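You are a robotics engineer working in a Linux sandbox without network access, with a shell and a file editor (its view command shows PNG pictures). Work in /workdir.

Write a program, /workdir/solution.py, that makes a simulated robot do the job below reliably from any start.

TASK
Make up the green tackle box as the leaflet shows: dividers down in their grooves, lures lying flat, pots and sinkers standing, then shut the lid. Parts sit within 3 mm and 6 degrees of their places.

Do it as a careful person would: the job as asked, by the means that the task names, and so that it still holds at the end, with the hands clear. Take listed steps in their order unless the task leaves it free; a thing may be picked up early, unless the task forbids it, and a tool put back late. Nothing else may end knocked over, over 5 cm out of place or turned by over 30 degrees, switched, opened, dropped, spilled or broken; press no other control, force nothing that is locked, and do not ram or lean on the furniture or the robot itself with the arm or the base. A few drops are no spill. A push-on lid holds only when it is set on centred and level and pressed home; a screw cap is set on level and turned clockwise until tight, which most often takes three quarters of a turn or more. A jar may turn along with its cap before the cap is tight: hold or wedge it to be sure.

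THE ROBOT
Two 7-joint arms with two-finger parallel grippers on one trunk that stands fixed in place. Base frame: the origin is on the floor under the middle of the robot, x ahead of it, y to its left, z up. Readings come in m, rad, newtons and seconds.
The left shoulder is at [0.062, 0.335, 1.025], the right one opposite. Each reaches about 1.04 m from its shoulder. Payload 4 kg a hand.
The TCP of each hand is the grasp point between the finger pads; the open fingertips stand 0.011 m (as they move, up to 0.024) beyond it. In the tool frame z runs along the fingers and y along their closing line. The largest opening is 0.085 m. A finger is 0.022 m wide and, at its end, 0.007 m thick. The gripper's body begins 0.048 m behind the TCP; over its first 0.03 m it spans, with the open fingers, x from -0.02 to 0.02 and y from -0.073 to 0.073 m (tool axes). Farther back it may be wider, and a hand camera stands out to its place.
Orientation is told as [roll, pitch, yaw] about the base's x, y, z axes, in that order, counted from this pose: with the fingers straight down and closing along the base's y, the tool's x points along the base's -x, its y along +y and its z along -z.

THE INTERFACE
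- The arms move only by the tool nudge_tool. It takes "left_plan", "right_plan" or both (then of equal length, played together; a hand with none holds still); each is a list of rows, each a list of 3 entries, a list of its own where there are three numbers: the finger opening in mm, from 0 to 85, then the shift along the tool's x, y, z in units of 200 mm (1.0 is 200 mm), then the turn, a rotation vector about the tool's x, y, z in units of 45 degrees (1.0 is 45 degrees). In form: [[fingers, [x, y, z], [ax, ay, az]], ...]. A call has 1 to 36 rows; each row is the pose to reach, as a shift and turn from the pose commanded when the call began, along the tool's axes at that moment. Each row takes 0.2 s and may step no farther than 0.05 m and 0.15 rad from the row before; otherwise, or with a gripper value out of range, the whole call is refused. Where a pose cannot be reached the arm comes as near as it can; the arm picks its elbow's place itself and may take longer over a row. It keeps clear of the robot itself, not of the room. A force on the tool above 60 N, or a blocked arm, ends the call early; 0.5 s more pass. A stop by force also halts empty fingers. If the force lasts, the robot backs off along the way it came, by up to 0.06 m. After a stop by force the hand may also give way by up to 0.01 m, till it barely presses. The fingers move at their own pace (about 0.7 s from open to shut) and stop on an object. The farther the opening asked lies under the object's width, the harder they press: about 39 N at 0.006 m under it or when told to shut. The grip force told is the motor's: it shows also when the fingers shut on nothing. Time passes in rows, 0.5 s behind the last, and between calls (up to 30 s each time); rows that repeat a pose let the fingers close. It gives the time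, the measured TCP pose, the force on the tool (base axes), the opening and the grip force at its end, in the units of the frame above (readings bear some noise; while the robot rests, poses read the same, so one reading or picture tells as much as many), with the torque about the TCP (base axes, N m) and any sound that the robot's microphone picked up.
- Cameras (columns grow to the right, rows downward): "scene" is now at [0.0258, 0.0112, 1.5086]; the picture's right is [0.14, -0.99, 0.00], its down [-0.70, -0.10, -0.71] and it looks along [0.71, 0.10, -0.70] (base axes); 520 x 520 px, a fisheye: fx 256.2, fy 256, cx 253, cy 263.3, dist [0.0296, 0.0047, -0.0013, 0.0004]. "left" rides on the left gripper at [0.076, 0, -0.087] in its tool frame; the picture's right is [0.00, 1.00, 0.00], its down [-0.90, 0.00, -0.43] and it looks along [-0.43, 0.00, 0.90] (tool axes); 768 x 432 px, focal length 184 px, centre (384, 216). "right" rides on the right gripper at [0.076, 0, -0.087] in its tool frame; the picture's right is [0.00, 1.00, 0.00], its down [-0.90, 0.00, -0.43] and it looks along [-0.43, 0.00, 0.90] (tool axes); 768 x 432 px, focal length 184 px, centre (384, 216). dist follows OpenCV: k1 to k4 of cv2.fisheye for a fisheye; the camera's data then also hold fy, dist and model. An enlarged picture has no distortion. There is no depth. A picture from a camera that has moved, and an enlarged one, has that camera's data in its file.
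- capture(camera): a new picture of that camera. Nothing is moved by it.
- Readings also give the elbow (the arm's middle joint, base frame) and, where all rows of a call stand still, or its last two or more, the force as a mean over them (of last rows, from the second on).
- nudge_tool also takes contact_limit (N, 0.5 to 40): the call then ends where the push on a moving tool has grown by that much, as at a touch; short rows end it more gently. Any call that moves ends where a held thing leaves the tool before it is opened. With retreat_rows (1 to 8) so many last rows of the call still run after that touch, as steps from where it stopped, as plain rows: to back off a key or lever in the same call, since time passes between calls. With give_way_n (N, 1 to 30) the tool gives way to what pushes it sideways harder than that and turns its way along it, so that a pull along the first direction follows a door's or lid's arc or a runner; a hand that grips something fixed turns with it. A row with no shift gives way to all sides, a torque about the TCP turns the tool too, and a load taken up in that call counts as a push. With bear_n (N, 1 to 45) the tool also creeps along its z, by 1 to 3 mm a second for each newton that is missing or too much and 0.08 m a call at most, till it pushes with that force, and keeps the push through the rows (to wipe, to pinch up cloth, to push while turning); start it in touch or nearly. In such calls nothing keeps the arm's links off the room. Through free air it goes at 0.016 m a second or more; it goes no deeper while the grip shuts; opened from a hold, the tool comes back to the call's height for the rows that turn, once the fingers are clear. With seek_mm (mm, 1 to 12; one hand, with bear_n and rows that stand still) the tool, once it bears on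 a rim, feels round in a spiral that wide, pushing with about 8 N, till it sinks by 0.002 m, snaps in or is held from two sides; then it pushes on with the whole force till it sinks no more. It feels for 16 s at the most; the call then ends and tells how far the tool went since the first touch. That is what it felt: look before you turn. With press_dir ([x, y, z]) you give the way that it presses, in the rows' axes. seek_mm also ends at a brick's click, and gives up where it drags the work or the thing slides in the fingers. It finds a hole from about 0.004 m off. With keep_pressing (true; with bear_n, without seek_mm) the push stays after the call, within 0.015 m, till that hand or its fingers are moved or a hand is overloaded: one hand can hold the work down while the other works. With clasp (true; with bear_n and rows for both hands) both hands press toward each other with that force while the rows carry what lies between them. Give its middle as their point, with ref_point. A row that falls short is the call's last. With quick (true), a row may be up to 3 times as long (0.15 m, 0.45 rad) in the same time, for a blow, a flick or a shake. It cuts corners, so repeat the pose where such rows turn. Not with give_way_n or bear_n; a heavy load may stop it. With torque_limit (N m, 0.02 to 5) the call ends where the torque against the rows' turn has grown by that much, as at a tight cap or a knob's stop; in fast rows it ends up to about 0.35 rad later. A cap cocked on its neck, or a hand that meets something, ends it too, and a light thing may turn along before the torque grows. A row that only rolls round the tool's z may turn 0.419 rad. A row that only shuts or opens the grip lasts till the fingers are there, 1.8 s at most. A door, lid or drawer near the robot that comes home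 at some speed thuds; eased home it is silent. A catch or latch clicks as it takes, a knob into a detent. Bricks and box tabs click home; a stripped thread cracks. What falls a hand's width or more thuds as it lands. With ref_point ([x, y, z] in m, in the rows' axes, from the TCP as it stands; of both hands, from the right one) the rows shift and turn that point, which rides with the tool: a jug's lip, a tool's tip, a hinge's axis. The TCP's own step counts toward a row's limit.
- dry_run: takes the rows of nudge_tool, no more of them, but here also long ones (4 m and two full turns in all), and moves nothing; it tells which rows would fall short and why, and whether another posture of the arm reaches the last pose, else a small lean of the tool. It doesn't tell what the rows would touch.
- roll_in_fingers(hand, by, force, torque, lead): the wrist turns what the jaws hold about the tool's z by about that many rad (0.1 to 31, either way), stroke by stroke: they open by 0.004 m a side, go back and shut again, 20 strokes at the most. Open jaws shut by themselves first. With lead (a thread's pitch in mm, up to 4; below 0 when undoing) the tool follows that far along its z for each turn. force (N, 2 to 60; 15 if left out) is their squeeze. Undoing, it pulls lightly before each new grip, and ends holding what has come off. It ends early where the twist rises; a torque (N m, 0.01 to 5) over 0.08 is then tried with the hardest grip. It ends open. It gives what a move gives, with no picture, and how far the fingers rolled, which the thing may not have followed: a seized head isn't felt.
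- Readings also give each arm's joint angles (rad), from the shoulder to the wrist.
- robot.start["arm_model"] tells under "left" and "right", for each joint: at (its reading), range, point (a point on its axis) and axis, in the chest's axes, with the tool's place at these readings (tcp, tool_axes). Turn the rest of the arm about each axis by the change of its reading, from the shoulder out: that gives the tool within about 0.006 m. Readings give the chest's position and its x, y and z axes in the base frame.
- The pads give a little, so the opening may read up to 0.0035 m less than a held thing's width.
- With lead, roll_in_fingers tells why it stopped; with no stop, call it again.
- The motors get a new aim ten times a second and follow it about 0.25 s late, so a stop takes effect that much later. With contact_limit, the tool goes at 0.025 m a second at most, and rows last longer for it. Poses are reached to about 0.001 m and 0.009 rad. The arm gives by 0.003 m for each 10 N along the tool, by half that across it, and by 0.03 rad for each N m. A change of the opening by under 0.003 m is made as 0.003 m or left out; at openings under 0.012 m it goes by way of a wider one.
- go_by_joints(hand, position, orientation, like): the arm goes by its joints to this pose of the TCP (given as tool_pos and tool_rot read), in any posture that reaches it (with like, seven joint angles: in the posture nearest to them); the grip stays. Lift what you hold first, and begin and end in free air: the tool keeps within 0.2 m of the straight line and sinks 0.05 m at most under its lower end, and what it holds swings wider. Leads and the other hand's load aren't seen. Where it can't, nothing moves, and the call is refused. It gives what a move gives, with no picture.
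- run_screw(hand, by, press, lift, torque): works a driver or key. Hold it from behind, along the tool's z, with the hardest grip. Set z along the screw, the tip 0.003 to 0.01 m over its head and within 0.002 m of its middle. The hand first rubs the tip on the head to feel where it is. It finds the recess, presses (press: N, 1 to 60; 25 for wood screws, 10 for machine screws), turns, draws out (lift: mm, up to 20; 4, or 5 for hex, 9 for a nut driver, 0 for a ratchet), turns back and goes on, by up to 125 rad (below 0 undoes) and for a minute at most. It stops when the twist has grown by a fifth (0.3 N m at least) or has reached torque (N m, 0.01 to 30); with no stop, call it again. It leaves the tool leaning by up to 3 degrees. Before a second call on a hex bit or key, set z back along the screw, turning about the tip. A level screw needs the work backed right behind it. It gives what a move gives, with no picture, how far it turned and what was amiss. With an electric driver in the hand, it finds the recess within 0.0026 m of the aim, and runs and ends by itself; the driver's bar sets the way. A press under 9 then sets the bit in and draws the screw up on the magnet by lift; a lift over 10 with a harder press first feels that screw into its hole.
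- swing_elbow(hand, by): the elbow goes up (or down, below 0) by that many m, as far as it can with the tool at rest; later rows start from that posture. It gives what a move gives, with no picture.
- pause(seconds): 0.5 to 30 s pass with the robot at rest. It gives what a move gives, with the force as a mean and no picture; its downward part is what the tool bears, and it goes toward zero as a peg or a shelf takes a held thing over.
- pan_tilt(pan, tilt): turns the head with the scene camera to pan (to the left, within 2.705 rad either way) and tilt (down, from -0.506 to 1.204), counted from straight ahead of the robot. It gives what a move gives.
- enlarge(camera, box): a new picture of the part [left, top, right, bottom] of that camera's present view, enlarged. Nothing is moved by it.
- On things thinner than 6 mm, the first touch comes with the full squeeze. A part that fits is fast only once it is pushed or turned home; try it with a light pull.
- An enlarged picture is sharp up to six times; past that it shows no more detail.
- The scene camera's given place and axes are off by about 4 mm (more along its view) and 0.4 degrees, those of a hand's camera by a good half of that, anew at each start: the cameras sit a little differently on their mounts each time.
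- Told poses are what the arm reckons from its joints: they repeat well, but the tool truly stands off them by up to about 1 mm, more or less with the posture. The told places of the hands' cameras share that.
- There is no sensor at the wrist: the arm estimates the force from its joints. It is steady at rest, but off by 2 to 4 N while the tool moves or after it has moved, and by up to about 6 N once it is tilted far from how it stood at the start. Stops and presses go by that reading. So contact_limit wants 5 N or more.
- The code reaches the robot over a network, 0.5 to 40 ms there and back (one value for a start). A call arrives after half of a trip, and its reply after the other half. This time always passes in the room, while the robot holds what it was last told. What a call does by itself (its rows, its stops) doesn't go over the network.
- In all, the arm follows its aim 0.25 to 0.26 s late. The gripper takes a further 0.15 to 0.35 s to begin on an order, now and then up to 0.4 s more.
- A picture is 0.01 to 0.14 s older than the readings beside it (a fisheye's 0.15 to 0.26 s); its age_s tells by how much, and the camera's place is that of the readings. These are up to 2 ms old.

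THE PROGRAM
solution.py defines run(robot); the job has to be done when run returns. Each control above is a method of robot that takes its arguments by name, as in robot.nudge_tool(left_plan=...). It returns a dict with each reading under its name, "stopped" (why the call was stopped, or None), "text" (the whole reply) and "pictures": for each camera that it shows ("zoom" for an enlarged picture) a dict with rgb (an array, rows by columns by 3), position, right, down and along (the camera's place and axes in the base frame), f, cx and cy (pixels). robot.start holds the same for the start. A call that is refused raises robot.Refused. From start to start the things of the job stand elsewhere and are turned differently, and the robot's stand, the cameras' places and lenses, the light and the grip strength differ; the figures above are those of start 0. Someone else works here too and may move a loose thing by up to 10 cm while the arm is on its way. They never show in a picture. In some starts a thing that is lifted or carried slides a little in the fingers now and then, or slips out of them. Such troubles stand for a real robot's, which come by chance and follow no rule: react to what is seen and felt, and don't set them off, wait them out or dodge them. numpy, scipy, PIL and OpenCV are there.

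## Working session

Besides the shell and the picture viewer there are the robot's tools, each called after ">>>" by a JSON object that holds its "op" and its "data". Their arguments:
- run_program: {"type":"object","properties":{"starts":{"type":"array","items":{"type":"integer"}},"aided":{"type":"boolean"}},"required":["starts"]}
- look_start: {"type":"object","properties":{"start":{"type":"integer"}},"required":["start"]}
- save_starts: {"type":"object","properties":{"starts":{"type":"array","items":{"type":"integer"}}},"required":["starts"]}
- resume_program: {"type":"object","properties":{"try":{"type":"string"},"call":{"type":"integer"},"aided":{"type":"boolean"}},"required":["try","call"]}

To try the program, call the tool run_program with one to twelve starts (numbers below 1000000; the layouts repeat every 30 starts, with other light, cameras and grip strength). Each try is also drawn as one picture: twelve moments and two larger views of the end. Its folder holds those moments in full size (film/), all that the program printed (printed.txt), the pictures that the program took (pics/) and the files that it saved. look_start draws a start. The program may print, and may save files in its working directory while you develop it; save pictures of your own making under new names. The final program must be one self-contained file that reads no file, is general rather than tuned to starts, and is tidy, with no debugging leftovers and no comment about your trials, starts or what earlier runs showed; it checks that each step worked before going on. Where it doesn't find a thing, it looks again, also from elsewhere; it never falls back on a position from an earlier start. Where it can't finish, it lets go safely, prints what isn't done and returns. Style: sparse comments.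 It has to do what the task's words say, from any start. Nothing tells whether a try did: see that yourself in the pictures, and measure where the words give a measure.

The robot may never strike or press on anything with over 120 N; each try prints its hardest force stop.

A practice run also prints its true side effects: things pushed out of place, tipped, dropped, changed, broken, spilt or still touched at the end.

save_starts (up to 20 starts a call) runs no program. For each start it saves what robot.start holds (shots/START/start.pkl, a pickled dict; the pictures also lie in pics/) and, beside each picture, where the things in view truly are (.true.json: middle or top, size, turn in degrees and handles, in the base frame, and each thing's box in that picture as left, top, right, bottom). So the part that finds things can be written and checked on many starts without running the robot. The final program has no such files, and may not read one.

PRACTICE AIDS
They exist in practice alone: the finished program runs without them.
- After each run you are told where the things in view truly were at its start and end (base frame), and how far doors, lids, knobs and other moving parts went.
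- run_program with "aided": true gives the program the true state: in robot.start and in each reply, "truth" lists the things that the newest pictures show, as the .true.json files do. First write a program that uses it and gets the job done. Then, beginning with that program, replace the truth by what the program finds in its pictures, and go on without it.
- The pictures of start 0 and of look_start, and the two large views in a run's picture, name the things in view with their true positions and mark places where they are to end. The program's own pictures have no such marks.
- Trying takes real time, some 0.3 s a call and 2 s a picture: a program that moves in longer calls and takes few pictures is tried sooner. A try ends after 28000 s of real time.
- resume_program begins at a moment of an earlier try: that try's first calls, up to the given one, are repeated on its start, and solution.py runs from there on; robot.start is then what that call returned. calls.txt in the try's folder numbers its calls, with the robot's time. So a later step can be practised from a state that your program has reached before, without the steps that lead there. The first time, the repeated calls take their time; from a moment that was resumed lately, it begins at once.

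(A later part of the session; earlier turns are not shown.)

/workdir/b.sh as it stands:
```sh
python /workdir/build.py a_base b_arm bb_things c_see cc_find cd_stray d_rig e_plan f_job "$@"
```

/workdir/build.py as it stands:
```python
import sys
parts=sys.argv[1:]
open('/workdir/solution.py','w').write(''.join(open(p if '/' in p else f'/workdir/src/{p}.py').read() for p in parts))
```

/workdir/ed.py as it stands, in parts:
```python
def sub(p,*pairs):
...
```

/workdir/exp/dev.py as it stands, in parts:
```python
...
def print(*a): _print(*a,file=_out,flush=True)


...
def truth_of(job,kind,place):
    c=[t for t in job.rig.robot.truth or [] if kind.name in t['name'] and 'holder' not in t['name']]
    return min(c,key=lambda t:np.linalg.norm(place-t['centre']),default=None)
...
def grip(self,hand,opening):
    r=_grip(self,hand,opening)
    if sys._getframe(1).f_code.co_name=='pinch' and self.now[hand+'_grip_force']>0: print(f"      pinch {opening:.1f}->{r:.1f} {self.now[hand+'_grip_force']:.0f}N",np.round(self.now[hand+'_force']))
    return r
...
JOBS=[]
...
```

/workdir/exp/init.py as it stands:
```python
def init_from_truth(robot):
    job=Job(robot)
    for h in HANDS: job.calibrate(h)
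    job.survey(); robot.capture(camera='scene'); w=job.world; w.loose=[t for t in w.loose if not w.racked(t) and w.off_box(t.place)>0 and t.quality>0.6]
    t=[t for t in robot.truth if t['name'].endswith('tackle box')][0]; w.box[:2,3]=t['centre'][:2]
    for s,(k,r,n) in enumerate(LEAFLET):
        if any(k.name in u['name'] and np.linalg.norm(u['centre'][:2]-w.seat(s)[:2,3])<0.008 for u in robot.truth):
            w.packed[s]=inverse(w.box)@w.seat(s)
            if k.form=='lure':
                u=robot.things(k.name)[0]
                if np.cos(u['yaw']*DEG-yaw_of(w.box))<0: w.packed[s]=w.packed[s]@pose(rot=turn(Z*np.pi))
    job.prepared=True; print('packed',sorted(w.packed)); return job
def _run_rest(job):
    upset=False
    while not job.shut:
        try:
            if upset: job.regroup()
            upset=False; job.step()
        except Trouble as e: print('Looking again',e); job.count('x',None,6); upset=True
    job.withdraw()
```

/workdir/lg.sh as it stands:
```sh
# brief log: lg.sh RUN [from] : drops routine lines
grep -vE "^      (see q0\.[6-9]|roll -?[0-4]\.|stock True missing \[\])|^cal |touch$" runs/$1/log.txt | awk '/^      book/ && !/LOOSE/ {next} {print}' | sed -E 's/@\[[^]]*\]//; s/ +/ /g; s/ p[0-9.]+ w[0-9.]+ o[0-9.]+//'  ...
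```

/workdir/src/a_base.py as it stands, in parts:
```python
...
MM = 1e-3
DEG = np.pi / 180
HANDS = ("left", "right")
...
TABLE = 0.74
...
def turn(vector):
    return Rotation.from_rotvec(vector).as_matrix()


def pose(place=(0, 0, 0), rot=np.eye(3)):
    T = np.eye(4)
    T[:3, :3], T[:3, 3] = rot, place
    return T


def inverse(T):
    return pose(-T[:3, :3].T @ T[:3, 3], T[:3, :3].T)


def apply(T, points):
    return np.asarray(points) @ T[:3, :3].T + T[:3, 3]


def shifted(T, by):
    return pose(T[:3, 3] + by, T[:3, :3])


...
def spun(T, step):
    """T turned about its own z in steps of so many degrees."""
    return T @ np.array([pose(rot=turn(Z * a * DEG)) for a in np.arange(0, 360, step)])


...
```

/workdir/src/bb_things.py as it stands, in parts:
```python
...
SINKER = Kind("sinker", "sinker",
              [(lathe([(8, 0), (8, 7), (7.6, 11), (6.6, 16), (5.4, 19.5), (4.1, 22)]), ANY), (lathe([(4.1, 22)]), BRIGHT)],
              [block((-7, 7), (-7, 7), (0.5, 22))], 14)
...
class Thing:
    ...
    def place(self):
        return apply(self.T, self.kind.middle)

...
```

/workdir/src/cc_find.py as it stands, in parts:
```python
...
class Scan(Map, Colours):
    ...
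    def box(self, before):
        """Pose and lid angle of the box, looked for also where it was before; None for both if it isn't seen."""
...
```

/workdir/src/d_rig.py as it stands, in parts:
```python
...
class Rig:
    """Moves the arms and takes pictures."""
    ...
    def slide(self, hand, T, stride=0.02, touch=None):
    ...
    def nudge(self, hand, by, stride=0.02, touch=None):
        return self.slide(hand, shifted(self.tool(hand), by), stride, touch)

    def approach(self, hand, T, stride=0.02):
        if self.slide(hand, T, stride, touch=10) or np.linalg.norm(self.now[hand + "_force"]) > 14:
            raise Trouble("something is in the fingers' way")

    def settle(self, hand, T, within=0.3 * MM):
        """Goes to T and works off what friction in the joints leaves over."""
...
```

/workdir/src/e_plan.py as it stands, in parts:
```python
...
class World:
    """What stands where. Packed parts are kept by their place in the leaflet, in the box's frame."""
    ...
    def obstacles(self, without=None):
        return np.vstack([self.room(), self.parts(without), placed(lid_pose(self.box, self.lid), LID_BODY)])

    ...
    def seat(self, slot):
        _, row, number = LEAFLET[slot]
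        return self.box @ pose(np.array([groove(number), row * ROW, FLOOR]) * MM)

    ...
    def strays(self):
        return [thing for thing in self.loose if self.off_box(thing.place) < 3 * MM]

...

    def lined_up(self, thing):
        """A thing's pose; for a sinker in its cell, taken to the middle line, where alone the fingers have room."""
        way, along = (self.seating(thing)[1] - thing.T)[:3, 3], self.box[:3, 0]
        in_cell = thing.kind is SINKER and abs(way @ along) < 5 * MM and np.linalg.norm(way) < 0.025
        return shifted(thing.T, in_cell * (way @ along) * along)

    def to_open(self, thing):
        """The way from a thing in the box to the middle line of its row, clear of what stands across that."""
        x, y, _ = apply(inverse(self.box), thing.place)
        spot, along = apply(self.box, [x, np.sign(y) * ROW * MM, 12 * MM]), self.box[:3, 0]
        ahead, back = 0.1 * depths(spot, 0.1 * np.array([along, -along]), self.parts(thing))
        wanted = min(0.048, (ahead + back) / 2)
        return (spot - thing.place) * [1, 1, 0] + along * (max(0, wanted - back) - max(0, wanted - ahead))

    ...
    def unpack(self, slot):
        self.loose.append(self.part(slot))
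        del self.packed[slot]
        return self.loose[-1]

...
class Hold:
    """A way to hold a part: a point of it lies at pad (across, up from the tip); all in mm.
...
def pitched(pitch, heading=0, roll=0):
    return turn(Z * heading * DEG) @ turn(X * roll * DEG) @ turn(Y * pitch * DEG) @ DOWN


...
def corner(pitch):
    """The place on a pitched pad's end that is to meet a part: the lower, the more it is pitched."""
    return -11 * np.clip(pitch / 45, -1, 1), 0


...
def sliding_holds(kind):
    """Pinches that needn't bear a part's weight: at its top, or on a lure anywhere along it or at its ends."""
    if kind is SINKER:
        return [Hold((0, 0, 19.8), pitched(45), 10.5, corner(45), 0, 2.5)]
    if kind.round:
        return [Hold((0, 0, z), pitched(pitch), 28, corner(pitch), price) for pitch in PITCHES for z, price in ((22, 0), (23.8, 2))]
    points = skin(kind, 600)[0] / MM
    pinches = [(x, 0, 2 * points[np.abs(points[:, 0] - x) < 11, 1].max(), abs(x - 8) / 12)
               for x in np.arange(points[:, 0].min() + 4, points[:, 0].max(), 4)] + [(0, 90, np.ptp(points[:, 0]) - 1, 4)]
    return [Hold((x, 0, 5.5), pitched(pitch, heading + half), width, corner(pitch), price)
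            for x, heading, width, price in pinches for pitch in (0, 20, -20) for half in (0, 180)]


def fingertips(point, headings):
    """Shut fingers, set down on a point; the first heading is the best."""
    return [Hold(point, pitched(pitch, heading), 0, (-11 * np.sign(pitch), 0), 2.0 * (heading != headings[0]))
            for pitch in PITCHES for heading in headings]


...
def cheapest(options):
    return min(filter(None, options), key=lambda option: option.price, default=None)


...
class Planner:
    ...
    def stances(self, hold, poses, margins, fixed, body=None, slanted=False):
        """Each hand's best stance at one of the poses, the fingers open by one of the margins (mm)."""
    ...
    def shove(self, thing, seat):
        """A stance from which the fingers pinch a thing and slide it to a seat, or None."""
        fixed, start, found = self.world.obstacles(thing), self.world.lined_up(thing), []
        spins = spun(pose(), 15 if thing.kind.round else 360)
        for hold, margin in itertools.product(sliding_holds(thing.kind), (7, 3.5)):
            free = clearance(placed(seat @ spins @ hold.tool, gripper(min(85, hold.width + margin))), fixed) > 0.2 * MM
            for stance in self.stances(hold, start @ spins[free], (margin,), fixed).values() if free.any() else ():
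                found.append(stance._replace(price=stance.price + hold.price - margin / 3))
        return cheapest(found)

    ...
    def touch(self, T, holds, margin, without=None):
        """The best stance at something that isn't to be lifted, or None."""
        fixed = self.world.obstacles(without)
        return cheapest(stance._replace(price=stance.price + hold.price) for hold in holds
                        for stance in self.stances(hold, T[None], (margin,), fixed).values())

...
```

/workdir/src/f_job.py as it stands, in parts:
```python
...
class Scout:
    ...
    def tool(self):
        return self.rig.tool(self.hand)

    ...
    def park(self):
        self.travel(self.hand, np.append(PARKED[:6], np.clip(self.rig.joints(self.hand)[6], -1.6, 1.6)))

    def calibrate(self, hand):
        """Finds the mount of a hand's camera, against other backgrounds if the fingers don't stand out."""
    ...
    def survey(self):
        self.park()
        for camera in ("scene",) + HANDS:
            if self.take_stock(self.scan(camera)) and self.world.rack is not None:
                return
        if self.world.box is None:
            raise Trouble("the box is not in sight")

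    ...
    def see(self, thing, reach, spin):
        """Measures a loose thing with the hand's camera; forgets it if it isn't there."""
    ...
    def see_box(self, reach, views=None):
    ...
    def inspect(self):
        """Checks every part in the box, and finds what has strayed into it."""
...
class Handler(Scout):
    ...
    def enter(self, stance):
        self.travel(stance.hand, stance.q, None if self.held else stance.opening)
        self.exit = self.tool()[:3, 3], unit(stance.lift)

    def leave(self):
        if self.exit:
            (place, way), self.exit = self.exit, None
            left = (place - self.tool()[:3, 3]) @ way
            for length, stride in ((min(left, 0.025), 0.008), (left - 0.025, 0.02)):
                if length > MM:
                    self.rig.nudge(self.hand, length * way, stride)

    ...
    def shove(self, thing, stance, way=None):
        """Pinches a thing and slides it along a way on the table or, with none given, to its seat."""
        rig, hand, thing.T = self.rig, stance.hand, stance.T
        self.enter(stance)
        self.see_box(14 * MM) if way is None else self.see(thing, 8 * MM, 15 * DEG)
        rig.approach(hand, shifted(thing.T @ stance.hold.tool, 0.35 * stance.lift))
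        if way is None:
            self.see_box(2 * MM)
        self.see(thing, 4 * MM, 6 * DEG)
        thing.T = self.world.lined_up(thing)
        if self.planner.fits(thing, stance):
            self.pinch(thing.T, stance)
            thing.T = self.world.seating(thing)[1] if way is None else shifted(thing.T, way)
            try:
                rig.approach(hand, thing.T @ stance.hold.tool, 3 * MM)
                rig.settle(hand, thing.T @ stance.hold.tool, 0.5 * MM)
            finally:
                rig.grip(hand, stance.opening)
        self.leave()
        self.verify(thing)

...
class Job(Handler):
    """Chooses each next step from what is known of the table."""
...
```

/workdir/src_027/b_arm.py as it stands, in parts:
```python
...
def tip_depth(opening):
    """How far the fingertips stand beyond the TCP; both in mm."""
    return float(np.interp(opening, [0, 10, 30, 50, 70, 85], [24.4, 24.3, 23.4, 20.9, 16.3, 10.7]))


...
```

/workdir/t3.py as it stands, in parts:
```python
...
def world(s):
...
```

```bash
cd /workdir; grep -E "RESULT|pinch|book 1[234]|Trace|Error|touch" runs/043_start129/log.txt | cut -c1-150
```

```text
      book 14 [0.8 2.  0. ] -0.0 q0.87 
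      book 13 [0.1 1.3 0. ] -0.0 q0.78 
      pinch 8.0->8.7 4N [2. 3. 0.]
      pinch 17.5->17.7 0N [ 2.  3. -0.]
RESULT trouble the fingers didn't get the hold they were after
      book 13 [0.2 1.3 0. ] -0.0 q0.77 
      book 14 [0.9 2.  0. ] -0.0 q0.87 LOOSE
      pinch 8.0->9.2 0N [1. 2. 0.]
      book 13 [-0.4  0.9  0. ] -0.0 q0.73 
RESULT 13 aim 0 truth (array([-0.8,  0.8]), 0) seen [-0.4  0.9]
RESULT no stance 12
RESULT no stance 14
      pinch 17.5->17.3 0N [ 1.  2. -2.]
RESULT trouble the fingers didn't get the hold they were after
      book 13 [-0.   1.2  0. ] 0.0 q0.89 
      book 14 [0.9 2.  0. ] 0.0 q0.87 
Traceback (most recent call last):
ValueError: min() iterable argument is empty
```

```bash
cd /workdir; cat > exp/x.py <<'EOF'

def main(robot):
    global TMAX
    TMAX=1e9
    job=init_from_truth(robot); w=job.world; rig=job.rig; P=job.planner
    job.inspect()
    th=w.unpack(14) if 14 in w.packed else w.strays()[0]
    hold=Hold((0,0,19.8),pitched(45),10.5,corner(45),0,2.5)
    st=cheapest(P.stances(hold,spun(w.seat(14),180),(10,),w.obstacles(th)).values()); hand=st.hand
    local=inverse(w.box)@st.T
    job.enter(st); job.see_box(14*MM)
    def at(y,z=0): return shifted(w.box@local@hold.tool,(y*w.box[:3,1]+z*Z)*MM)
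    def where():
        rig.approach(hand,at(0,25)); job.see_box(2*MM); job.see(th,8*MM,6*DEG); u=truth_of(job,SINKER,th.place)
        return np.round(apply(inverse(w.seat(14)),th.place)[:2]/MM,1),u['tilt']
    p,t=where()
    for mode,a,b in [('push',2,1),('push',3,1),('push',4,1),('push',3,8),('push',3,0.3),('pinch',4,3),('pinch',0,3),('pinch',4,5),('pinch',0,5),('push',5,1),('push',6,1),('push',8,1)]:
        try:
            y=p[1]; s=-np.sign(y)
            rig.grip(hand,20.5); rig.settle(hand,at(y,15)); rig.approach(hand,at(y,0),4*MM); rig.settle(hand,at(y,0),0.5*MM)
            if mode=='push':
                rig.slide(hand,at(y+s*(5+a)),b*MM); robot.capture(camera=hand); info=truth_of(job,SINKER,th.place)['tilt'],np.round(rig.now[hand+'_force'])
                rig.slide(hand,at(y+s*a),MM)
            else:
                wd=rig.grip(hand,a); f=rig.now[hand+'_grip_force']; rise=(job.tool()-at(y))[2,3]/MM; F=np.round(rig.now[hand+'_force'])
                rig.slide(hand,at(y+s*b),MM); robot.capture(camera=hand); info=round(wd,1),round(f),round(rise,1),F,truth_of(job,SINKER,th.place)['tilt']
                rig.grip(hand,20.5)
            q,t=where(); print('RESULT',mode,a,b,p,'->',q,'moved',round((q[1]-p[1])*s,1),'t',t,info); p=q
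        except Trouble as e:
            print('RESULT trouble',e); break
    job.leave()
    job.park()
EOF
sh b.sh exp/dev.py exp/init.py exp/x.py
```

```text
(no output)
```

>>> {"op": "resume_program", "data": {"try": "042_start129", "call": 543, "aided": true}}

```text
start 129: the program ran to its end; ended at 950 s after 161 calls; force stops 0; side effects: none; picture: runs/044_start129/film.png
truly, at the start (base frame, m): green tackle box middle [0.575, 0.03, 0.757], turned -90.0 degrees; box divider middle [0.408, 0.437, 0.761], turned -80.0 degrees; box divider middle [0.414, 0.403, 0.761], turned -80.0 degrees; box divider middle [0.42, 0.37, 0.761], turned -80.0 degrees; box divider middle [0.426, 0.336, 0.761], turned -80.0 degrees; box divider middle [0.432, 0.303, 0.761], turned -80.0 degrees; box divider middle [0.438, 0.269, 0.761], turned -80.0 degrees; green minnow lure middle [0.576, 0.495, 0.748], turned 66.0 degrees; white popper lure middle [0.541, 0.401, 0.748], turned 142.0 degrees; orange crank lure middle [0.635, 0.229, 0.748], turned -82.0 degrees; yellow shot pot middle [0.462, 0.045, 0.753], turned 35.0 degrees; blue swivel pot middle [0.503, -0.162, 0.753], turned 29.0 degrees; red bead pot middle [0.474, -0.301, 0.753], turned -140.0 degrees; bell sinker middle [0.46, -0.022, 0.753], turned 89.0 degrees; bell sinker middle [0.575, -0.155, 0.753], turned 149.0 degrees; bell sinker middle [0.554, -0.334, 0.753], turned 72.0 degrees
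truly, at the end (base frame, m): green tackle box middle [0.574, 0.029, 0.757], turned -90.0 degrees; box divider middle [0.545, 0.124, 0.759], turned -90.0 degrees; box divider middle [0.545, 0.077, 0.759], turned -90.0 degrees; box divider middle [0.603, -0.068, 0.759], turned 90.0 degrees; box divider middle [0.604, -0.043, 0.759], turned 90.0 degrees; box divider middle [0.605, 0.052, 0.759], turned 90.0 degrees; green minnow lure middle [0.604, 0.102, 0.752], turned 90.0 degrees; white popper lure middle [0.545, -0.043, 0.752], turned 90.0 degrees; orange crank lure middle [0.544, 0.04, 0.752], turned 90.0 degrees; yellow shot pot middle [0.605, 0.028, 0.757], turned 6.0 degrees; blue swivel pot middle [0.605, -0.019, 0.757], turned 64.0 degrees; red bead pot middle [0.545, 0.101, 0.757], turned -93.0 degrees; bell sinker middle [0.603, -0.055, 0.757], turned 35.0 degrees; bell sinker middle [0.546, 0.137, 0.757], turned -124.0 degrees; bell sinker middle [0.605, -0.08, 0.757], turned 78.0 degrees; divider holder middle [0.423, 0.353, 0.747], turned -80.0 degrees
truly, parts that move: tackle box lid turns from 0 (shut) to 125 (open) degrees: 125 at the start, 125 to 125 on the way, 125 at the end
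```

```bash
cd /workdir; grep -E "RESULT|pinch|book 1[234]|Trace|Error|touch" runs/044_start129/log.txt | cut -c1-150
```

```text
      book 14 [0.7 2.  0. ] 0.0 q0.88 
      book 13 [0.2 1.2 0. ] -0.0 q0.77 
RESULT push 2 1 [1.3 2.1] -> [1.2 1.9] moved 0.2 t 0 (3, array([ 3.,  3., -1.]))
RESULT push 3 1 [1.2 1.9] -> [1.1 2. ] moved -0.1 t 0 (2, array([6., 3., 2.]))
RESULT push 4 1 [1.1 2. ] -> [1.4 1.8] moved 0.2 t 0 (4, array([ 6.,  1., -0.]))
RESULT push 3 8 [1.4 1.8] -> [1.4 2.2] moved -0.4 t 0 (4, array([ 5.,  3., -0.]))
RESULT push 3 0.3 [1.4 2.2] -> [1.7 1.9] moved 0.3 t 0 (3, array([ 6.,  2., -0.]))
RESULT trouble stopped in row 2 (right hand): the held thing left the tool; the commanded pose is now the measured one
```

```bash
cd /workdir; cat > /tmp/e.py <<'EOF'
from ed import sub
sub('src/e_plan.py',
("""        return [Hold((0, 0, 19.8), pitched(45), 10.5, corner(45), 0, 2.5)]
""","""        return [Hold((0, 0, z), pitched(pitch), width, corner(pitch), price, squeeze)
                for pitch in PITCHES for z, width, price, squeeze in ((5, 16.3, 0, 5.5), (13, 14.2, 2, 1.7))]
"""),
(("""    def lined_up(self, thing):""","""    def to_open(self, thing):"""),""),
("""self.stances(hold, start @ spins[free], (margin,), fixed).values() if free.any() else ():""",
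 """self.stances(hold, thing.T @ spins[free], (margin,), fixed).values() if free.any() else ():"""),
("""        fixed, start, found = self.world.obstacles(thing), self.world.lined_up(thing), []
""","""        fixed, found = self.world.obstacles(thing), []
"""),
)
sub('src/f_job.py',
("""        thing.T = self.world.lined_up(thing)
""",""),
)
EOF
python /tmp/e.py; grep -n "def to_open" -B4 -A2 src/e_plan.py
cat >> exp/dev.py <<'EOF'
_approach=Rig.approach
def approach(self,hand,T,stride=0.02):
    try: return _approach(self,hand,T,stride)
    except Trouble:
        B=JOBS[-1].world.box; now=self.tool(hand)
        print('      blocked in',sys._getframe(1).f_code.co_name,'short',np.round((now-T)[:3,3]@B[:3,:3]/MM,1),'force',np.round(np.array(self.now[hand+'_force'])@B[:3,:3]),'tip',np.round(apply(inverse(B)@now,Z*tip_depth(self.width(hand))*MM)/MM,1),'w',round(self.width(hand),1)); raise
Rig.approach=approach
EOF
cat > exp/x.py <<'EOF'

def main(robot):
    global TMAX
    TMAX=robot.last['t']+900
    job=init_from_truth(robot); w=job.world; rig=job.rig; P=job.planner
    seat0=World.seat
    job.inspect()
    th=w.unpack(14) if 14 in w.packed else w.strays()[0]
    state={'on':True}
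    def seat(self,s): return shifted(seat0(self,s),-3*MM*self.box[:3,1]*(s==14))
    World.seat=seat
    try: _run_rest(job)
    except Stuck as e: print('Stuck',e)
EOF
sed -i 's/job.count(.x.,None,6)/job.count("x",None,16)/' exp/init.py
sh b.sh exp/dev.py exp/init.py exp/x.py
```

```text
103-        if thing.kind.round and thing.upright:
104-            return slot, pose(self.seat(slot)[:3, 3], thing.T[:3, :3])
105-        return slot, min(spun(self.seat(slot), 180), key=lambda T: apart(T, thing.T)[1])
106-
107:    def to_open(self, thing):
108-        """The way from a thing in the box to the middle line of its row, clear of what stands across that."""
109-        x, y, _ = apply(inverse(self.box), thing.place)
```

>>> {"op": "resume_program", "data": {"try": "042_start129", "call": 543, "aided": true}}

```text
start 129: the program ran to its end; ended at 1587 s after 408 calls; force stops 0; side effects: none; picture: runs/045_start129/film.png
truly, at the start (base frame, m): green tackle box middle [0.575, 0.03, 0.757], turned -90.0 degrees; box divider middle [0.408, 0.437, 0.761], turned -80.0 degrees; box divider middle [0.414, 0.403, 0.761], turned -80.0 degrees; box divider middle [0.42, 0.37, 0.761], turned -80.0 degrees; box divider middle [0.426, 0.336, 0.761], turned -80.0 degrees; box divider middle [0.432, 0.303, 0.761], turned -80.0 degrees; box divider middle [0.438, 0.269, 0.761], turned -80.0 degrees; green minnow lure middle [0.576, 0.495, 0.748], turned 66.0 degrees; white popper lure middle [0.541, 0.401, 0.748], turned 142.0 degrees; orange crank lure middle [0.635, 0.229, 0.748], turned -82.0 degrees; yellow shot pot middle [0.462, 0.045, 0.753], turned 35.0 degrees; blue swivel pot middle [0.503, -0.162, 0.753], turned 29.0 degrees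; red bead pot middle [0.474, -0.301, 0.753], turned -140.0 degrees; bell sinker middle [0.46, -0.022, 0.753], turned 89.0 degrees; bell sinker middle [0.575, -0.155, 0.753], turned 149.0 degrees; bell sinker middle [0.554, -0.334, 0.753], turned 72.0 degrees
truly, at the end (base frame, m): green tackle box middle [0.574, 0.029, 0.757], turned -90.0 degrees; box divider middle [0.546, 0.125, 0.759], turned -90.0 degrees; box divider middle [0.545, 0.005, 0.759], turned -90.0 degrees; box divider middle [0.545, 0.077, 0.759], turned -90.0 degrees; box divider middle [0.603, -0.067, 0.759], turned 90.0 degrees; box divider middle [0.604, -0.043, 0.759], turned 90.0 degrees; box divider middle [0.605, 0.053, 0.759], turned 90.0 degrees; green minnow lure middle [0.604, 0.102, 0.752], turned 90.0 degrees; white popper lure middle [0.545, -0.043, 0.752], turned 89.0 degrees; orange crank lure middle [0.544, 0.04, 0.752], turned 90.0 degrees; yellow shot pot middle [0.605, 0.028, 0.757], turned 6.0 degrees; blue swivel pot middle [0.605, -0.019, 0.757], turned 64.0 degrees; red bead pot middle [0.545, 0.102, 0.757], turned -93.0 degrees; bell sinker middle [0.603, -0.055, 0.757], turned 35.0 degrees; bell sinker middle [0.547, 0.137, 0.757], turned -133.0 degrees; bell sinker middle [0.605, -0.079, 0.757], turned 78.0 degrees
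truly, parts that move: tackle box lid turns from 0 (shut) to 125 (open) degrees: 125 at the start, 125 to 125 on the way, 125 at the end; mailer left front ear turns from 90 (shut) to 0 (open) degrees: -0 at the start, -0 to -0 on the way, -0 at the end; mailer left side turns from 90 (shut) to 0 (open) degrees: 0 at the start, 0 to 0 on the way, 0 at the end; mailer left back ear turns from 90 (shut) to 0 (open) degrees: 0 at the start, 0 to 0 on the way, 0 at the end; mailer left lid wing turns from 90 (shut) to 0 (open) degrees: 0 at the start, 0 to 0 on the way, 0 at the end
```

```bash
cd /workdir; W=170 sh lg.sh 045_start129
```

```text
[13 687s] survey
 stock True missing ['white popper', 'green minnow', 'blue swivel pot'] lid 125 ora0.40 red0.33 yel0.44 sin0.38 sin0.36 sin0.35
packed [0, 3, 4, 6, 7, 8, 9, 10, 11, 14]
[23 691s] inspect
 locate divider [ 24. -33. 18.] t178 q0.82 err [-4. -0. -1.] t0 4.0s
 locate sinker [109. 31. 15.] t0 q0.76 err [-1. -0. -3.] t0 5.0s
 locate divider [ 24. -33. 19.] t0 q0.78 err [-4. 0. -1.] t0 2.1s
 locate divider [97. 29. 19.] t0 q0.87 err [-0. -1. -1.] t0 4.6s
 locate sinker [109. 31. 15.] t0 q0.76 err [-1. -0. -3.] t0 5.7s
 locate divider [96. 30. 19.] t0 q0.80 err [ 1. -0. -1.] t0 1.9s
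 locate divider [72. 29. 19.] t0 q0.90 err [-1. -0. -1.] t0 4.0s
 locate sinker [109. 31. 15.] t0 q0.88 err [-1. -0. -3.] t0 5.8s
 locate divider [72. 30. 19.] t0 q0.89 err [-1. 0. -1.] t0 2.0s
 locate sinker [109. 31. 15.] t0 q0.88 err [-1. -0. -3.] t0 4.9s
 locate sinker -
 book 5 [-0.3 -3.2 0. ] -0.4 q0.78 LOOSE
[60 803s] clear divider box[ 24. -33. 19.]
[60 803s] take divider box[ 24. -33. 19.] left lean0
 pinch 0.0->2.3 19N [ 0. 1. -2.]
[73 834s] put left lean0
[91 849s] clear sinker box[-108. -27. 15.]
[91 849s] take divider box[-96. -29. 19.] left lean0
 blocked in settle short [0.3 0.8 3. ] force [-1. -1. 15.] tip [-96. -28.6 30.5] w 7.1
Looking again something is in the fingers' way
[102 882s] survey
 stock True missing ['divider'] lid 125 sin0.00 sin0.40
[109 884s] inspect
 locate divider [-96. -29. 19.] t0 q0.90 err [-1. 1. -1.] t0 4.4s
 locate sinker -
 locate divider [-96. -30. 19.] t0 q0.82 err [-2. 0. -1.] t0 4.2s
 locate sinker [-104. -28. 16.] t19 q0.77 err [-1. -4. -1.] t0 4.3s
 locate sinker -
 locate sinker [-104. -28. 16.] t19 q0.77 err [-1. -4. -1.] t0 5.2s
[136 963s] confirm sinker box[-128. -54. 8.] tilt101
 locate sinker -
[145 986s] survey
[152 992s] confirm sinker tilt101
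 locate sinker -
[163 1016s] survey
[170 1021s] confirm sinker tilt101
 locate sinker -
[179 1042s] survey
[186 1047s] confirm sinker
 locate sinker -
[195 1068s] survey
[202 1072s] confirm sinker tilt101
 locate sinker -
[213 1096s] survey
 stock True missing ['sinker'] lid 125 sin0.27
[221 1103s] confirm sinker tilt101
 locate sinker -
[230 1125s] survey
 stock True missing ['sinker', 'sinker'] lid 125 
[237 1131s] inspect
 locate sinker [-104. -27. 16.] t16 q0.80 err [-0. -4. -1.] t0 3.3s
 locate sinker -
 locate sinker [-104. -27. 16.] t16 q0.80 err [-0. -4. -1.] t0 3.7s
[255 1174s] search [0.744 0.099 0.749]
 locate sinker -
[265 1201s] search [ 0.744 -0.041 0.749]
 locate sinker -
[274 1228s] search [0.397 0.451 0.75 ]
 locate sinker -
[284 1254s] search [0.397 0.251 0.75 ]
 locate sinker -
[292 1276s] search [0.397 0.051 0.75 ]
 locate sinker -
[300 1297s] search [ 0.397 -0.149 0.75 ]
 locate sinker -
[309 1323s] search [ 0.397 -0.349 0.75 ]
 locate sinker -
[317 1344s] search [ 0.397 -0.549 0.75 ]
 locate sinker [ 614. -124. 8.] t101 q0.43 err [ -99. -722. -10.] t0 3.6s
 locate sinker -
 locate sinker [ 614. -124. 8.] t101 q0.43 err [ -99. -722. -10.] t0 3.4s
 locate sinker -
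 locate sinker [ 614. -124. 8.] t101 q0.43 err [ -99. -722. -10.] t0 3.6s
 locate sinker -
 locate sinker [ 614. -124. 8.] t101 q0.43 err [ -99. -722. -10.] t0 3.6s
 locate sinker -
 locate sinker [ 614. -124. 8.] t101 q0.43 err [ -99. -722. -10.] t0 2.6s
 locate sinker -
 locate sinker [ 614. -124. 8.] t101 q0.43 err [ -99. -722. -10.] t0 3.5s
 locate sinker -
 locate sinker [ 614. -124. 8.] t101 q0.43 err [ -99. -722. -10.] t0 3.5s
[379 1508s] search [0.587 0.451 0.75 ]
 locate sinker -
[389 1538s] search [0.587 0.251 0.75 ]
 locate sinker -
[397 1560s] search [0.587 0.051 0.75 ]
 locate sinker [-108. -27. 15.] t0 q0.85 err [-0. 0. -3.] t0 3.2s
 locate sinker -
 book 14 [ 0.3 5.4 -0. ] -0.0 q0.86 LOOSE
Stuck dev time limit
END divid 0,1,z19,t0 | divid 0,1,z19,t0 | divid 0,0,z19,t0 | divid -0,-0,z19,t0 | divid -0,1,z19,t0 | divid -0,1,z19,t0 | minno -1,0,z12,t3,y0 | poppe 0,1,z12,t3,y-1 | cr
```

```bash
cd /workdir; cat src/cd_stray.py; grep -n "take divider" runs/042_start130/log.txt | tail -3; cat t23.py | head -40
```

```text
# ---------------------------------------------------------------- finding what has fallen

class Sight:
    """A hand's view at half size, with the depth of everything that is known to be in it."""

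    def __init__(self, view, world):
        self.view, self.log, self.marks = view, view.log[::2, ::2], []
        size = self.log.shape[:2]
        pixels = grid(*map(np.arange, size))[:, ::-1].reshape(size + (2,)) * 2
        self.rays = np.dstack([(pixels - view.centre) / view.f, np.ones(size)]) @ view.camera[:3, :3].T
        lid = lid_pose(world.box, world.lid)
        table, box, rack = map(self.render, (world.floors()[:1], placed(world.box, BOX_BODY), world.rack_body()))
        covers = [placed(thing.T, thing.kind.body) for thing in world.things()] + [view.blockers, placed(lid, LID_OPAQUE)]
        cover = ndimage.minimum_filter(self.render(np.vstack(covers + [placed(card, CARD_BODY[0]) for card in world.cards])), 5)
        self.depth = np.min([table, box, rack, cover], axis=0)
        self.covered = cover <= self.depth
        self.in_box, self.on_rack = box < 9, ndimage.binary_dilation(rack < 9, iterations=2)
        self.veiled = self.render(placed(lid, LID_BODY)) < self.depth
        self.bare = ~(self.covered | self.in_box | self.on_rack | self.veiled)

    def render(self, blocks):
        depth = np.full(self.rays.shape[:2], 9, np.float32)
        for b in blocks:
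            pixels = np.clip(self.view.project(ends(b)) / 2, 0, 1000).astype(int)
            window = np.s_[pixels[:, 1].min():pixels[:, 1].max() + 2, pixels[:, 0].min():pixels[:, 0].max() + 2]
            rays = self.rays[window]
            depth[window] = np.minimum(depth[window], depths(self.view.eye, rays.reshape(-1, 3), b[None]).reshape(rays.shape[:2]))
        return depth

    def evidence(self, kind, grey):
        """One mask for each of the kind's patterns."""
        c, wide = Colours(self.log - grey, int(self.view.f / 22) * 2 + 1), int(self.view.f / 130) + 1
        green = c.chroma * np.cos((c.hue - 150) * DEG)
        dull = green < (0.4 * np.median(green[self.in_box]) if self.in_box.any() else 0)
        metal = (ndimage.binary_erosion(self.in_box) & dull
                 | ~ndimage.binary_dilation(self.in_box, iterations=2 * wide) & (np.abs(c.local) > 0.15)) & (c.chroma < 0.13)
        tan = c.coloured(38, 80, 0.1) & (c.chroma < 0.55)
        if kind is SINKER:
            brass = c.coloured(0, 65, 0.14)
            large = ndimage.binary_dilation(ndimage.binary_erosion(brass, iterations=wide), iterations=2 * wide)
            return [metal, ndimage.binary_dilation(brass & ~large)]
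        if kind is DIVIDER:
            return [tan]
        if kind is POPPER:
            return [(c.light > 0.2) & (c.local > 0.08) & (c.chroma < 0.16), ndimage.binary_fill_holes(c.coloured(*RED.hue, 0.25))]
        vivid = ndimage.binary_fill_holes(c.coloured(*kind.hue, np.where(self.veiled, 0.15, 0.3 if kind.round else 0.45)))
        return [vivid] + {RED: [c.coloured(60, 110, 0.1) & (c.local > 0.15)], YELLOW: [metal], BLUE: [tan]}.get(kind, [])

    def mark(self, kind, grey):
        """Maps how much each pixel speaks for a kind, or against it. Glare tells nothing."""
        doubtful = self.covered | self.on_rack & (kind in (CRANK, YELLOW))
        glare = self.log.min(2) > np.log(180)
        for marked in map(ndimage.binary_closing, self.evidence(kind, grey)):
            inward = ndimage.distance_transform_edt(marked) - ndimage.distance_transform_edt(~marked)
            marks = np.clip(0.2 + inward * 200 / self.view.f, glare - 1.0, np.where(doubtful, 0.1, 1))
            self.marks.append(marks.astype(np.float32))

    def votes(self, points, pattern=0):
        """The marks at points (sets, points, 3), and which of the points nothing known hides."""
        pixels = (self.view.project(points) / 2).astype(np.float32)
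        depth = cv2.remap(self.depth, pixels, None, cv2.INTER_NEAREST)
        seen = ((points - self.view.eye) @ self.view.camera[:3, 2] < depth + MM) & (depth > 0)
        return cv2.remap(self.marks[pattern], pixels, None, cv2.INTER_LINEAR), seen


@functools.cache
def skin(kind, count=200):
    """Points spread evenly over a part, their normals, and the area of each in square mm."""
    hull, random = ConvexHull(kind.cloud), np.random.default_rng(0)
    triangles = kind.cloud[hull.simplices]
    areas = np.linalg.norm(np.cross(*(triangles[:, 1:] - triangles[:, :1]).transpose(1, 0, 2)), axis=1)
    chosen = random.choice(len(areas), 30 * count, p=areas / areas.sum())
    points, normals = (random.dirichlet([1, 1, 1], len(chosen))[:, None] @ triangles[chosen])[:, 0], hull.equations[chosen, :3]
    raised, spread, gaps = points + 3 * MM * normals, [], np.full(len(points), np.inf)
    for _ in range(count):
        spread.append(gaps.argmax())
        gaps = np.minimum(gaps, np.linalg.norm(raised - raised[spread[-1]], axis=1))
    return points[spread], normals[spread], hull.area / MM ** 2 / count


def patterns(kind):
    """The pieces of skin that show each of a part's colours."""
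    points, normals, area = skin(kind)
    x, _, z = points.T / MM
    groups = [(x < 20, 1), (x > 22, 1)] if kind is POPPER else [(z > 19, 1), (z < 19, 0.3)] if kind.form == "pot" else [(z > -1, 1)]
    ring = (np.tile(25 * MM * Z, (6, 1)), np.vstack([np.eye(3), -np.eye(3)]), 25)
    return [(points[group], normals[group], area * weight) for group, weight in groups] + [ring] * (kind is SINKER)


def support(kind, poses, sights, fixed):
    """The area by which the pictures speak for each pose, and its share of all that would show.

    A pose that floats or sticks in something counts less. A sinker's sides mirror the box, and don't count.
    """
    total, whole, turned = 0, 1, poses[:, :3, :3].transpose(0, 2, 1)
    for number, (points, normals, area) in enumerate(patterns(kind)):
        points, normals = points @ turned + poses[:, None, :3, 3], normals @ turned
        for sight in sights:
            marks, seen = sight.votes(points, number)
            toward = unit(sight.view.eye - poses[:, :3, 3])[..., None]
            shown = area * seen * np.maximum(normals @ toward, 0)[..., 0]
            if kind is SINKER and not number:
                shown *= (normals @ (toward + Z[:, None]))[..., 0] > 1.2
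            total, whole = total + (marks * shown).sum(1), whole + shown.sum(1)
    gaps = outside(skin(kind)[0][:60] @ turned + poses[:, None, :3, 3], fixed).min(2, initial=0.03) / MM
    total -= whole * (0.03 * np.maximum(-gaps - 0.5, 0).sum(1).clip(0, 25) + 0.04 * np.maximum(gaps.min(1) - 3, 0))
    return total / len(sights), total / whole


def climb(kind, poses, sights, fixed, free, random):
    """The best supported pose near any of the poses; unless it is free, it only moves on the level."""
    for size in (7, 4.5, 3, 2, 1.3, 0.8):
        best = poses[np.argsort(-support(kind, poses, sights, fixed)[0])[:16]]
        poses = best[random.integers(len(best), size=400)] @ pose(kind.middle)
        steps = size * MM * random.normal(size=(400, 6)) * random.uniform(size=(400, 1)) * [1, 1, free, free, free, 1]
        poses[:, :3, :3] = turn(steps[:, 3:] / np.linalg.norm(kind.cloud[0] - kind.middle)) @ poses[:, :3, :3]
        poses[:, :3, 3] += steps[:, :3]
        poses = np.vstack([best, poses @ pose(-kind.middle)])
    return poses[support(kind, poses, sights, fixed)[0].argmax()]


def clumps(sights, place, reach):
    """Groups of points round a place at which the pictures agree on one of the colours; the largest of each."""
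    axes = [np.arange(-reach, reach, 3 * MM)] * 2 + [np.arange(2, 62, 3) * MM]
    points = (grid(*axes) + [*place[:2], TABLE]).reshape(len(axes[0]), -1, 3)
    for pattern, most in zip(range(len(sights[0].marks)), (4, 2)):
        votes = np.array([marks * seen for marks, seen in (sight.votes(points, pattern) for sight in sights)])
        agreed = (votes > 0.5).sum(0) - (votes < -0.5).sum(0) >= 2
        labels = ndimage.label(agreed.reshape([len(axis) for axis in axes]), np.ones((3, 3, 3)))[0].reshape(agreed.shape)
        sizes = np.bincount(labels[agreed], minlength=1)
        yield from (points[labels == label] for label in np.argsort(-sizes)[:most] if sizes[label] >= 4)


def scattered(kind, clump, rest, floor, random):
    """Many poses in a clump: at rest on the floor, or, with no rest given, lying anyhow."""
    spots = clump[random.integers(len(clump), size=1500)] + random.normal(size=(1500, 3)) * 5 * MM
    poses = np.tile(np.eye(4), (len(spots), 1, 1))
    if rest is None:
        poses[:, :3, :3], poses[:, :3, 3] = Rotation.random(len(spots), random).as_matrix(), spots
        return poses @ pose(-kind.middle)
    poses[:, :3, :3], poses[:, :3, 3] = turn(np.outer(random.uniform(0, 7, len(spots)), Z)), spots * [1, 1, 0] + floor * Z
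    return poses @ rest


def polish(kind, T, views, screens):
    """Fits the outline of a thing that lies anyhow, from a pose that is nearly right."""
    axes = T[:3, {"divider": [0, 1, 2], "lure": [1, 2]}.get(kind.form, [0, 1])].T
    swings = [np.concatenate([np.cross(axis, -T[:3, :3] @ kind.middle), axis]) * 6 * DEG for axis in axes]
    return fit(T, [(view, kind.shape) for view in views], shifts(2 * MM, X, Y, Z) + swings, screens)


def readings(kind, clump, sights, world):
    """The ways in which a part may lie in a clump, each with the price of believing it."""
    middle, random = clump.mean(0), np.random.default_rng(0)
    views, screens, floor = [sight.view for sight in sights], [world.screens()], world.floor_under(middle)
    fixed = np.vstack([world.floors(), world.parts()])
    fixed = fixed[outside(middle, fixed) < (0.03 if kind.round else 0.06)]
    for rest, price in kind.rests + [(None, 0.1 if kind is DIVIDER else 0.17)]:
        free = rest is None
        T = climb(kind, scattered(kind, clump, rest, floor, random), sights, fixed, free, random)
        trials = [T] if support(kind, T[None], sights, fixed)[1] > 0.1 else []
        if trials and kind is not DIVIDER and (kind.form == "lure" or abs(T[2, 2]) < 0.9):
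            length, centre = T[:3, 2 if kind.round else 0], pose(apply(T, kind.middle))
            about = pose(rot=turn(np.pi * (unit(Z - length * length[2]) if free else Z)))
            trials.append(climb(kind, (centre @ about @ inverse(centre) @ T)[None], sights, fixed, free, random))
        for T in trials:
            T, quality = polish(kind, T, views, screens) if free else refit(Thing(kind, T), views, 2.5 * MM, 8 * DEG, screens)
            area, share = np.ravel(support(kind, T[None], sights, fixed))
            thing = Thing(kind, levelled(kind, T), quality, True)
            needless = free and kind is not DIVIDER and any(
                abs(thing.place[2] - floor - other.place[2]) < 4.5 * MM and abs(thing.tilt - other.tilt) < 16 * DEG
                for other in (Thing(kind, rest) for rest, _ in kind.rests))
            if quality > 0.42 and share > 0.12 and area > (35 if kind.round else 110):
                yield thing, area, price + 0.2 * needless - 0.4 * share


def levelled(kind, T):
    """A lure's outline hardly tells its roll, so it is taken to lie as flat as it can."""
    rolls = [turn(X * a * DEG) for a in range(0, 360, 3)] * (kind.form == "lure")
    return max([T] + [T @ pose(kind.middle, R) @ pose(-kind.middle) for R in rolls], key=lambda T: T[2, 2])


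def righted(divider, views, screens):
    """A divider's pose or the flipped one: whichever has the cut corners where the pictures show them."""
    def shown(T):
        T, _ = fit(T, [(view, DIVIDER.shape) for view in views], shifts(MM, X, Y, Z) + turns(2 * DEG, X, Y, Z), screens)
        return fit(T, [(view, DIVIDER.shape[2:]) for view in views], shifts(0.02 * MM, X), screens)[1]

    return max(divider.T, divider.T @ DIVIDER.flip, key=shown)


def locate(kind, views, place, reach, world):
    """The parts of a kind that may lie near a place, in whatever way they have fallen; the likeliest first."""
    sights, found = [Sight(view, world) for view in views], []
    grey = np.median(np.vstack([sight.log[sight.bare] for sight in sights] + [sights[0].log[0]]), axis=0)
    for sight in sights:
        sight.mark(kind, grey)
    for clump in clumps(sights, place, reach):
        found += readings(kind, clump, sights, world)

    def belief(thing, area, price):
        return thing.quality - price + 0.6 * area / max(a for other, a, _ in found if np.linalg.norm(other.place - thing.place) < 0.03)

    return [thing for thing, _, _ in sorted(found, key=lambda f: -belief(*f))]
44:[190 259s] take divider@[0.373 0.295 0.761] left p0.9 w2.5 o19.5 lean0
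112:[497 638s] take divider@[0.518 0.032 0.759] box[96. 29. 19.] left p2.0 w2.5 o11.5 lean0
252:[878 1594s] take divider@[0.518 0.033 0.758] box[96. 29. 19.] left p2.0 w2.5 o11.5 lean0
from t21 import *
D=list(drops())
sel=[int(a) for a in sys.argv[1:]] or range(len(D))
ims=[]
for i in sel:
    r,kind,V,w,un=D[i]; mid=apply(w.box,0.02*Z)
    for k in KINDS:
        tr=[t for t in un if k.name in t['name']]
        for n in range(len(tr)):
            t0=time.time(); F=locate(k,V,mid,0.17,w); dt=time.time()-t0
            if not F: print(i,k.name,'NONE'); break
            s,th,b,a,pr=F[0]; t=min(tr,key=lambda t:np.linalg.norm(th.place-t['centre'])); e=(th.place-t['centre'])/MM
            tilt=np.arccos(np.clip(th.T[2,2],-1,1))/DEG
            if k is kind or len(sel)<6: print(i,k.name[:10],'err',e.round(1),f"tilt {tilt:.0f}/{t['tilt']} q{th.quality:.2f} s{a:.2f} p{pr} {dt:.1f}s",'next',["%.2f:%.2f"%(f[0]-s,f[4]) for f in F[1:3]],'BAD' if np.linalg.norm(e[:2])>4 else '',flush=True)
            w.loose.append(th)
    if len(sel)<6: ims+=[draw(v,[(t.T,t.kind.shape) for t in w.loose if t.quality],[w.screens()[:0]]) for v in V[:4 if len(sel)<3 else 2]]
if ims: mont(ims,2)
```

```bash
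cd /workdir; cat > exp/x.py <<'EOF'

def main(robot):
    job=Job(robot)
    for h in HANDS: job.calibrate(h)
    job.survey(); w=job.world; rig=job.rig; P=job.planner
    th=min([t for t in w.loose if t.kind is SINKER],key=lambda t:t.place[0])
    th.T=pose(th.T[:3,3])
    st=P.touch(th.T,fingertips((0,0,22),(0,90)),0,th); hand=st.hand
    job.enter(st); job.see(th,20*MM,10*DEG)
    rig.approach(hand,shifted(th.T@st.hold.tool,0.025*Z)); job.see(th,3*MM,10*DEG)
    robot.capture(camera=hand); print('truth',truth_of(job,SINKER,th.place))
    def tipz(): return round((apply(job.tool(),Z*tip_depth(rig.width(hand))*MM)[2]-TABLE)/MM,1)
    for dx in (40,0,8,12,14,16):
        T=shifted(th.T@st.hold.tool,dx*MM*(th.T@st.hold.tool)[:3,0])
        rig.settle(hand,shifted(T,0.010*Z))
        hit=rig.slide(hand,shifted(T,(-0.026 if dx==40 else -0.006)*Z),2*MM,touch=5); print('RESULT touch',dx,hit,tipz(),rig.now[hand+'_force'])
        rig.approach(hand,shifted(T,0.012*Z))
    for spin in (0,45,90):
      for z in (24,22.5):
        rig.approach(hand,shifted(th.T@st.hold.tool,0.025*Z)); rig.grip(hand,16); job.see(th,6*MM,10*DEG)
        T=pose(th.T[:3,3],turn(Z*spin*DEG*0.4)@th.T[:3,:3])@shifted(st.hold.tool,(z-22)*MM*Z)
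        rig.settle(hand,shifted(T,0.01*Z)); rig.settle(hand,T); wd=rig.grip(hand,0); robot.capture(camera=hand); a=truth_of(job,SINKER,th.place)
        try:
            rig.nudge(hand,0.008*Z,2*MM); robot.capture(camera=hand); b=truth_of(job,SINKER,th.place); print('RESULT pinch',spin,z,tipz(),wd,a['centre'],a['yaw'],b['centre'],b['yaw'],b['tilt'])
            rig.nudge(hand,-0.008*Z,2*MM)
        except Trouble as e: print('RESULT',e)
        rig.grip(hand,16)
    job.leave()
    job.park()
EOF
sh b.sh exp/dev.py exp/init.py exp/x.py
```

```text
(no output)
```

>>> {"op": "run_program", "data": {"starts": [129], "aided": true}}

```text
start 129: the program ran to its end; ended at 162 s after 163 calls; force stops 0; side effects: none; picture: runs/046_start129/film.png
truly, at the start (base frame, m): green tackle box middle [0.575, 0.03, 0.757], turned -90.0 degrees; box divider middle [0.408, 0.437, 0.761], turned -80.0 degrees; box divider middle [0.414, 0.403, 0.761], turned -80.0 degrees; box divider middle [0.42, 0.37, 0.761], turned -80.0 degrees; box divider middle [0.426, 0.336, 0.761], turned -80.0 degrees; box divider middle [0.432, 0.303, 0.761], turned -80.0 degrees; box divider middle [0.438, 0.269, 0.761], turned -80.0 degrees; green minnow lure middle [0.576, 0.495, 0.748], turned 66.0 degrees; white popper lure middle [0.541, 0.401, 0.748], turned 142.0 degrees; orange crank lure middle [0.635, 0.229, 0.748], turned -82.0 degrees; yellow shot pot middle [0.462, 0.045, 0.753], turned 35.0 degrees; blue swivel pot middle [0.503, -0.162, 0.753], turned 29.0 degrees; red bead pot middle [0.474, -0.301, 0.753], turned -140.0 degrees; bell sinker middle [0.46, -0.022, 0.753], turned 89.0 degrees; bell sinker middle [0.575, -0.155, 0.753], turned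 149.0 degrees; bell sinker middle [0.554, -0.334, 0.753], turned 72.0 degrees
truly, at the end (base frame, m): green tackle box middle [0.575, 0.03, 0.757], turned -90.0 degrees; box divider middle [0.408, 0.437, 0.761], turned -80.0 degrees; box divider middle [0.414, 0.403, 0.761], turned -80.0 degrees; box divider middle [0.42, 0.37, 0.761], turned -80.0 degrees; box divider middle [0.426, 0.336, 0.761], turned -80.0 degrees; box divider middle [0.432, 0.303, 0.761], turned -80.0 degrees; box divider middle [0.438, 0.269, 0.761], turned -80.0 degrees; green minnow lure middle [0.576, 0.495, 0.748], turned 66.0 degrees; white popper lure middle [0.541, 0.401, 0.748], turned 142.0 degrees; orange crank lure middle [0.635, 0.229, 0.748], turned -82.0 degrees; yellow shot pot middle [0.462, 0.045, 0.753], turned 35.0 degrees; blue swivel pot middle [0.503, -0.162, 0.753], turned 29.0 degrees; red bead pot middle [0.474, -0.301, 0.753], turned -140.0 degrees; bell sinker middle [0.463, -0.022, 0.753], turned 91.0 degrees; bell sinker middle [0.575, -0.155, 0.753], turned 149.0 degrees; bell sinker middle [0.554, -0.334, 0.753], turned 72.0 degrees
```

```bash
cd /workdir; grep -E "RESULT|truth|Trace|Error|blocked" runs/046_start129/log.txt | cut -c1-250
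```

```text
truth {'name': 'bell sinker', 'centre': [0.46, -0.022, 0.753], 'size': [0.016, 0.016, 0.027], 'yaw': 89.0, 'tilt': 0, 'foot_top_z': [0.74, 0.767]}
RESULT touch 40 True -0.9 [-1.5, 1.8, 0.0]
RESULT touch 0 True 26.0 [-1.7, 0.8, -0.9]
RESULT touch 8 True 25.9 [-0.3, 1.0, 0.6]
RESULT touch 12 True 26.1 [0.3, -0.1, 0.1]
RESULT touch 14 False 16.4 [-0.6, -0.1, -0.3]
RESULT touch 16 False 15.3 [-1.0, 1.1, -0.8]
RESULT stopped in row 4 (left hand): the held thing left the tool; the commanded pose is now the measured one
RESULT stopped in row 5 (left hand): the held thing left the tool; the commanded pose is now the measured one
RESULT stopped in row 4 (left hand): the held thing left the tool; the commanded pose is now the measured one
RESULT stopped in row 5 (left hand): the held thing left the tool; the commanded pose is now the measured one
RESULT stopped in row 4 (left hand): the held thing left the tool; the commanded pose is now the measured one
RESULT stopped in row 5 (left hand): the held thing left the tool; the commanded pose is now the measured one
```

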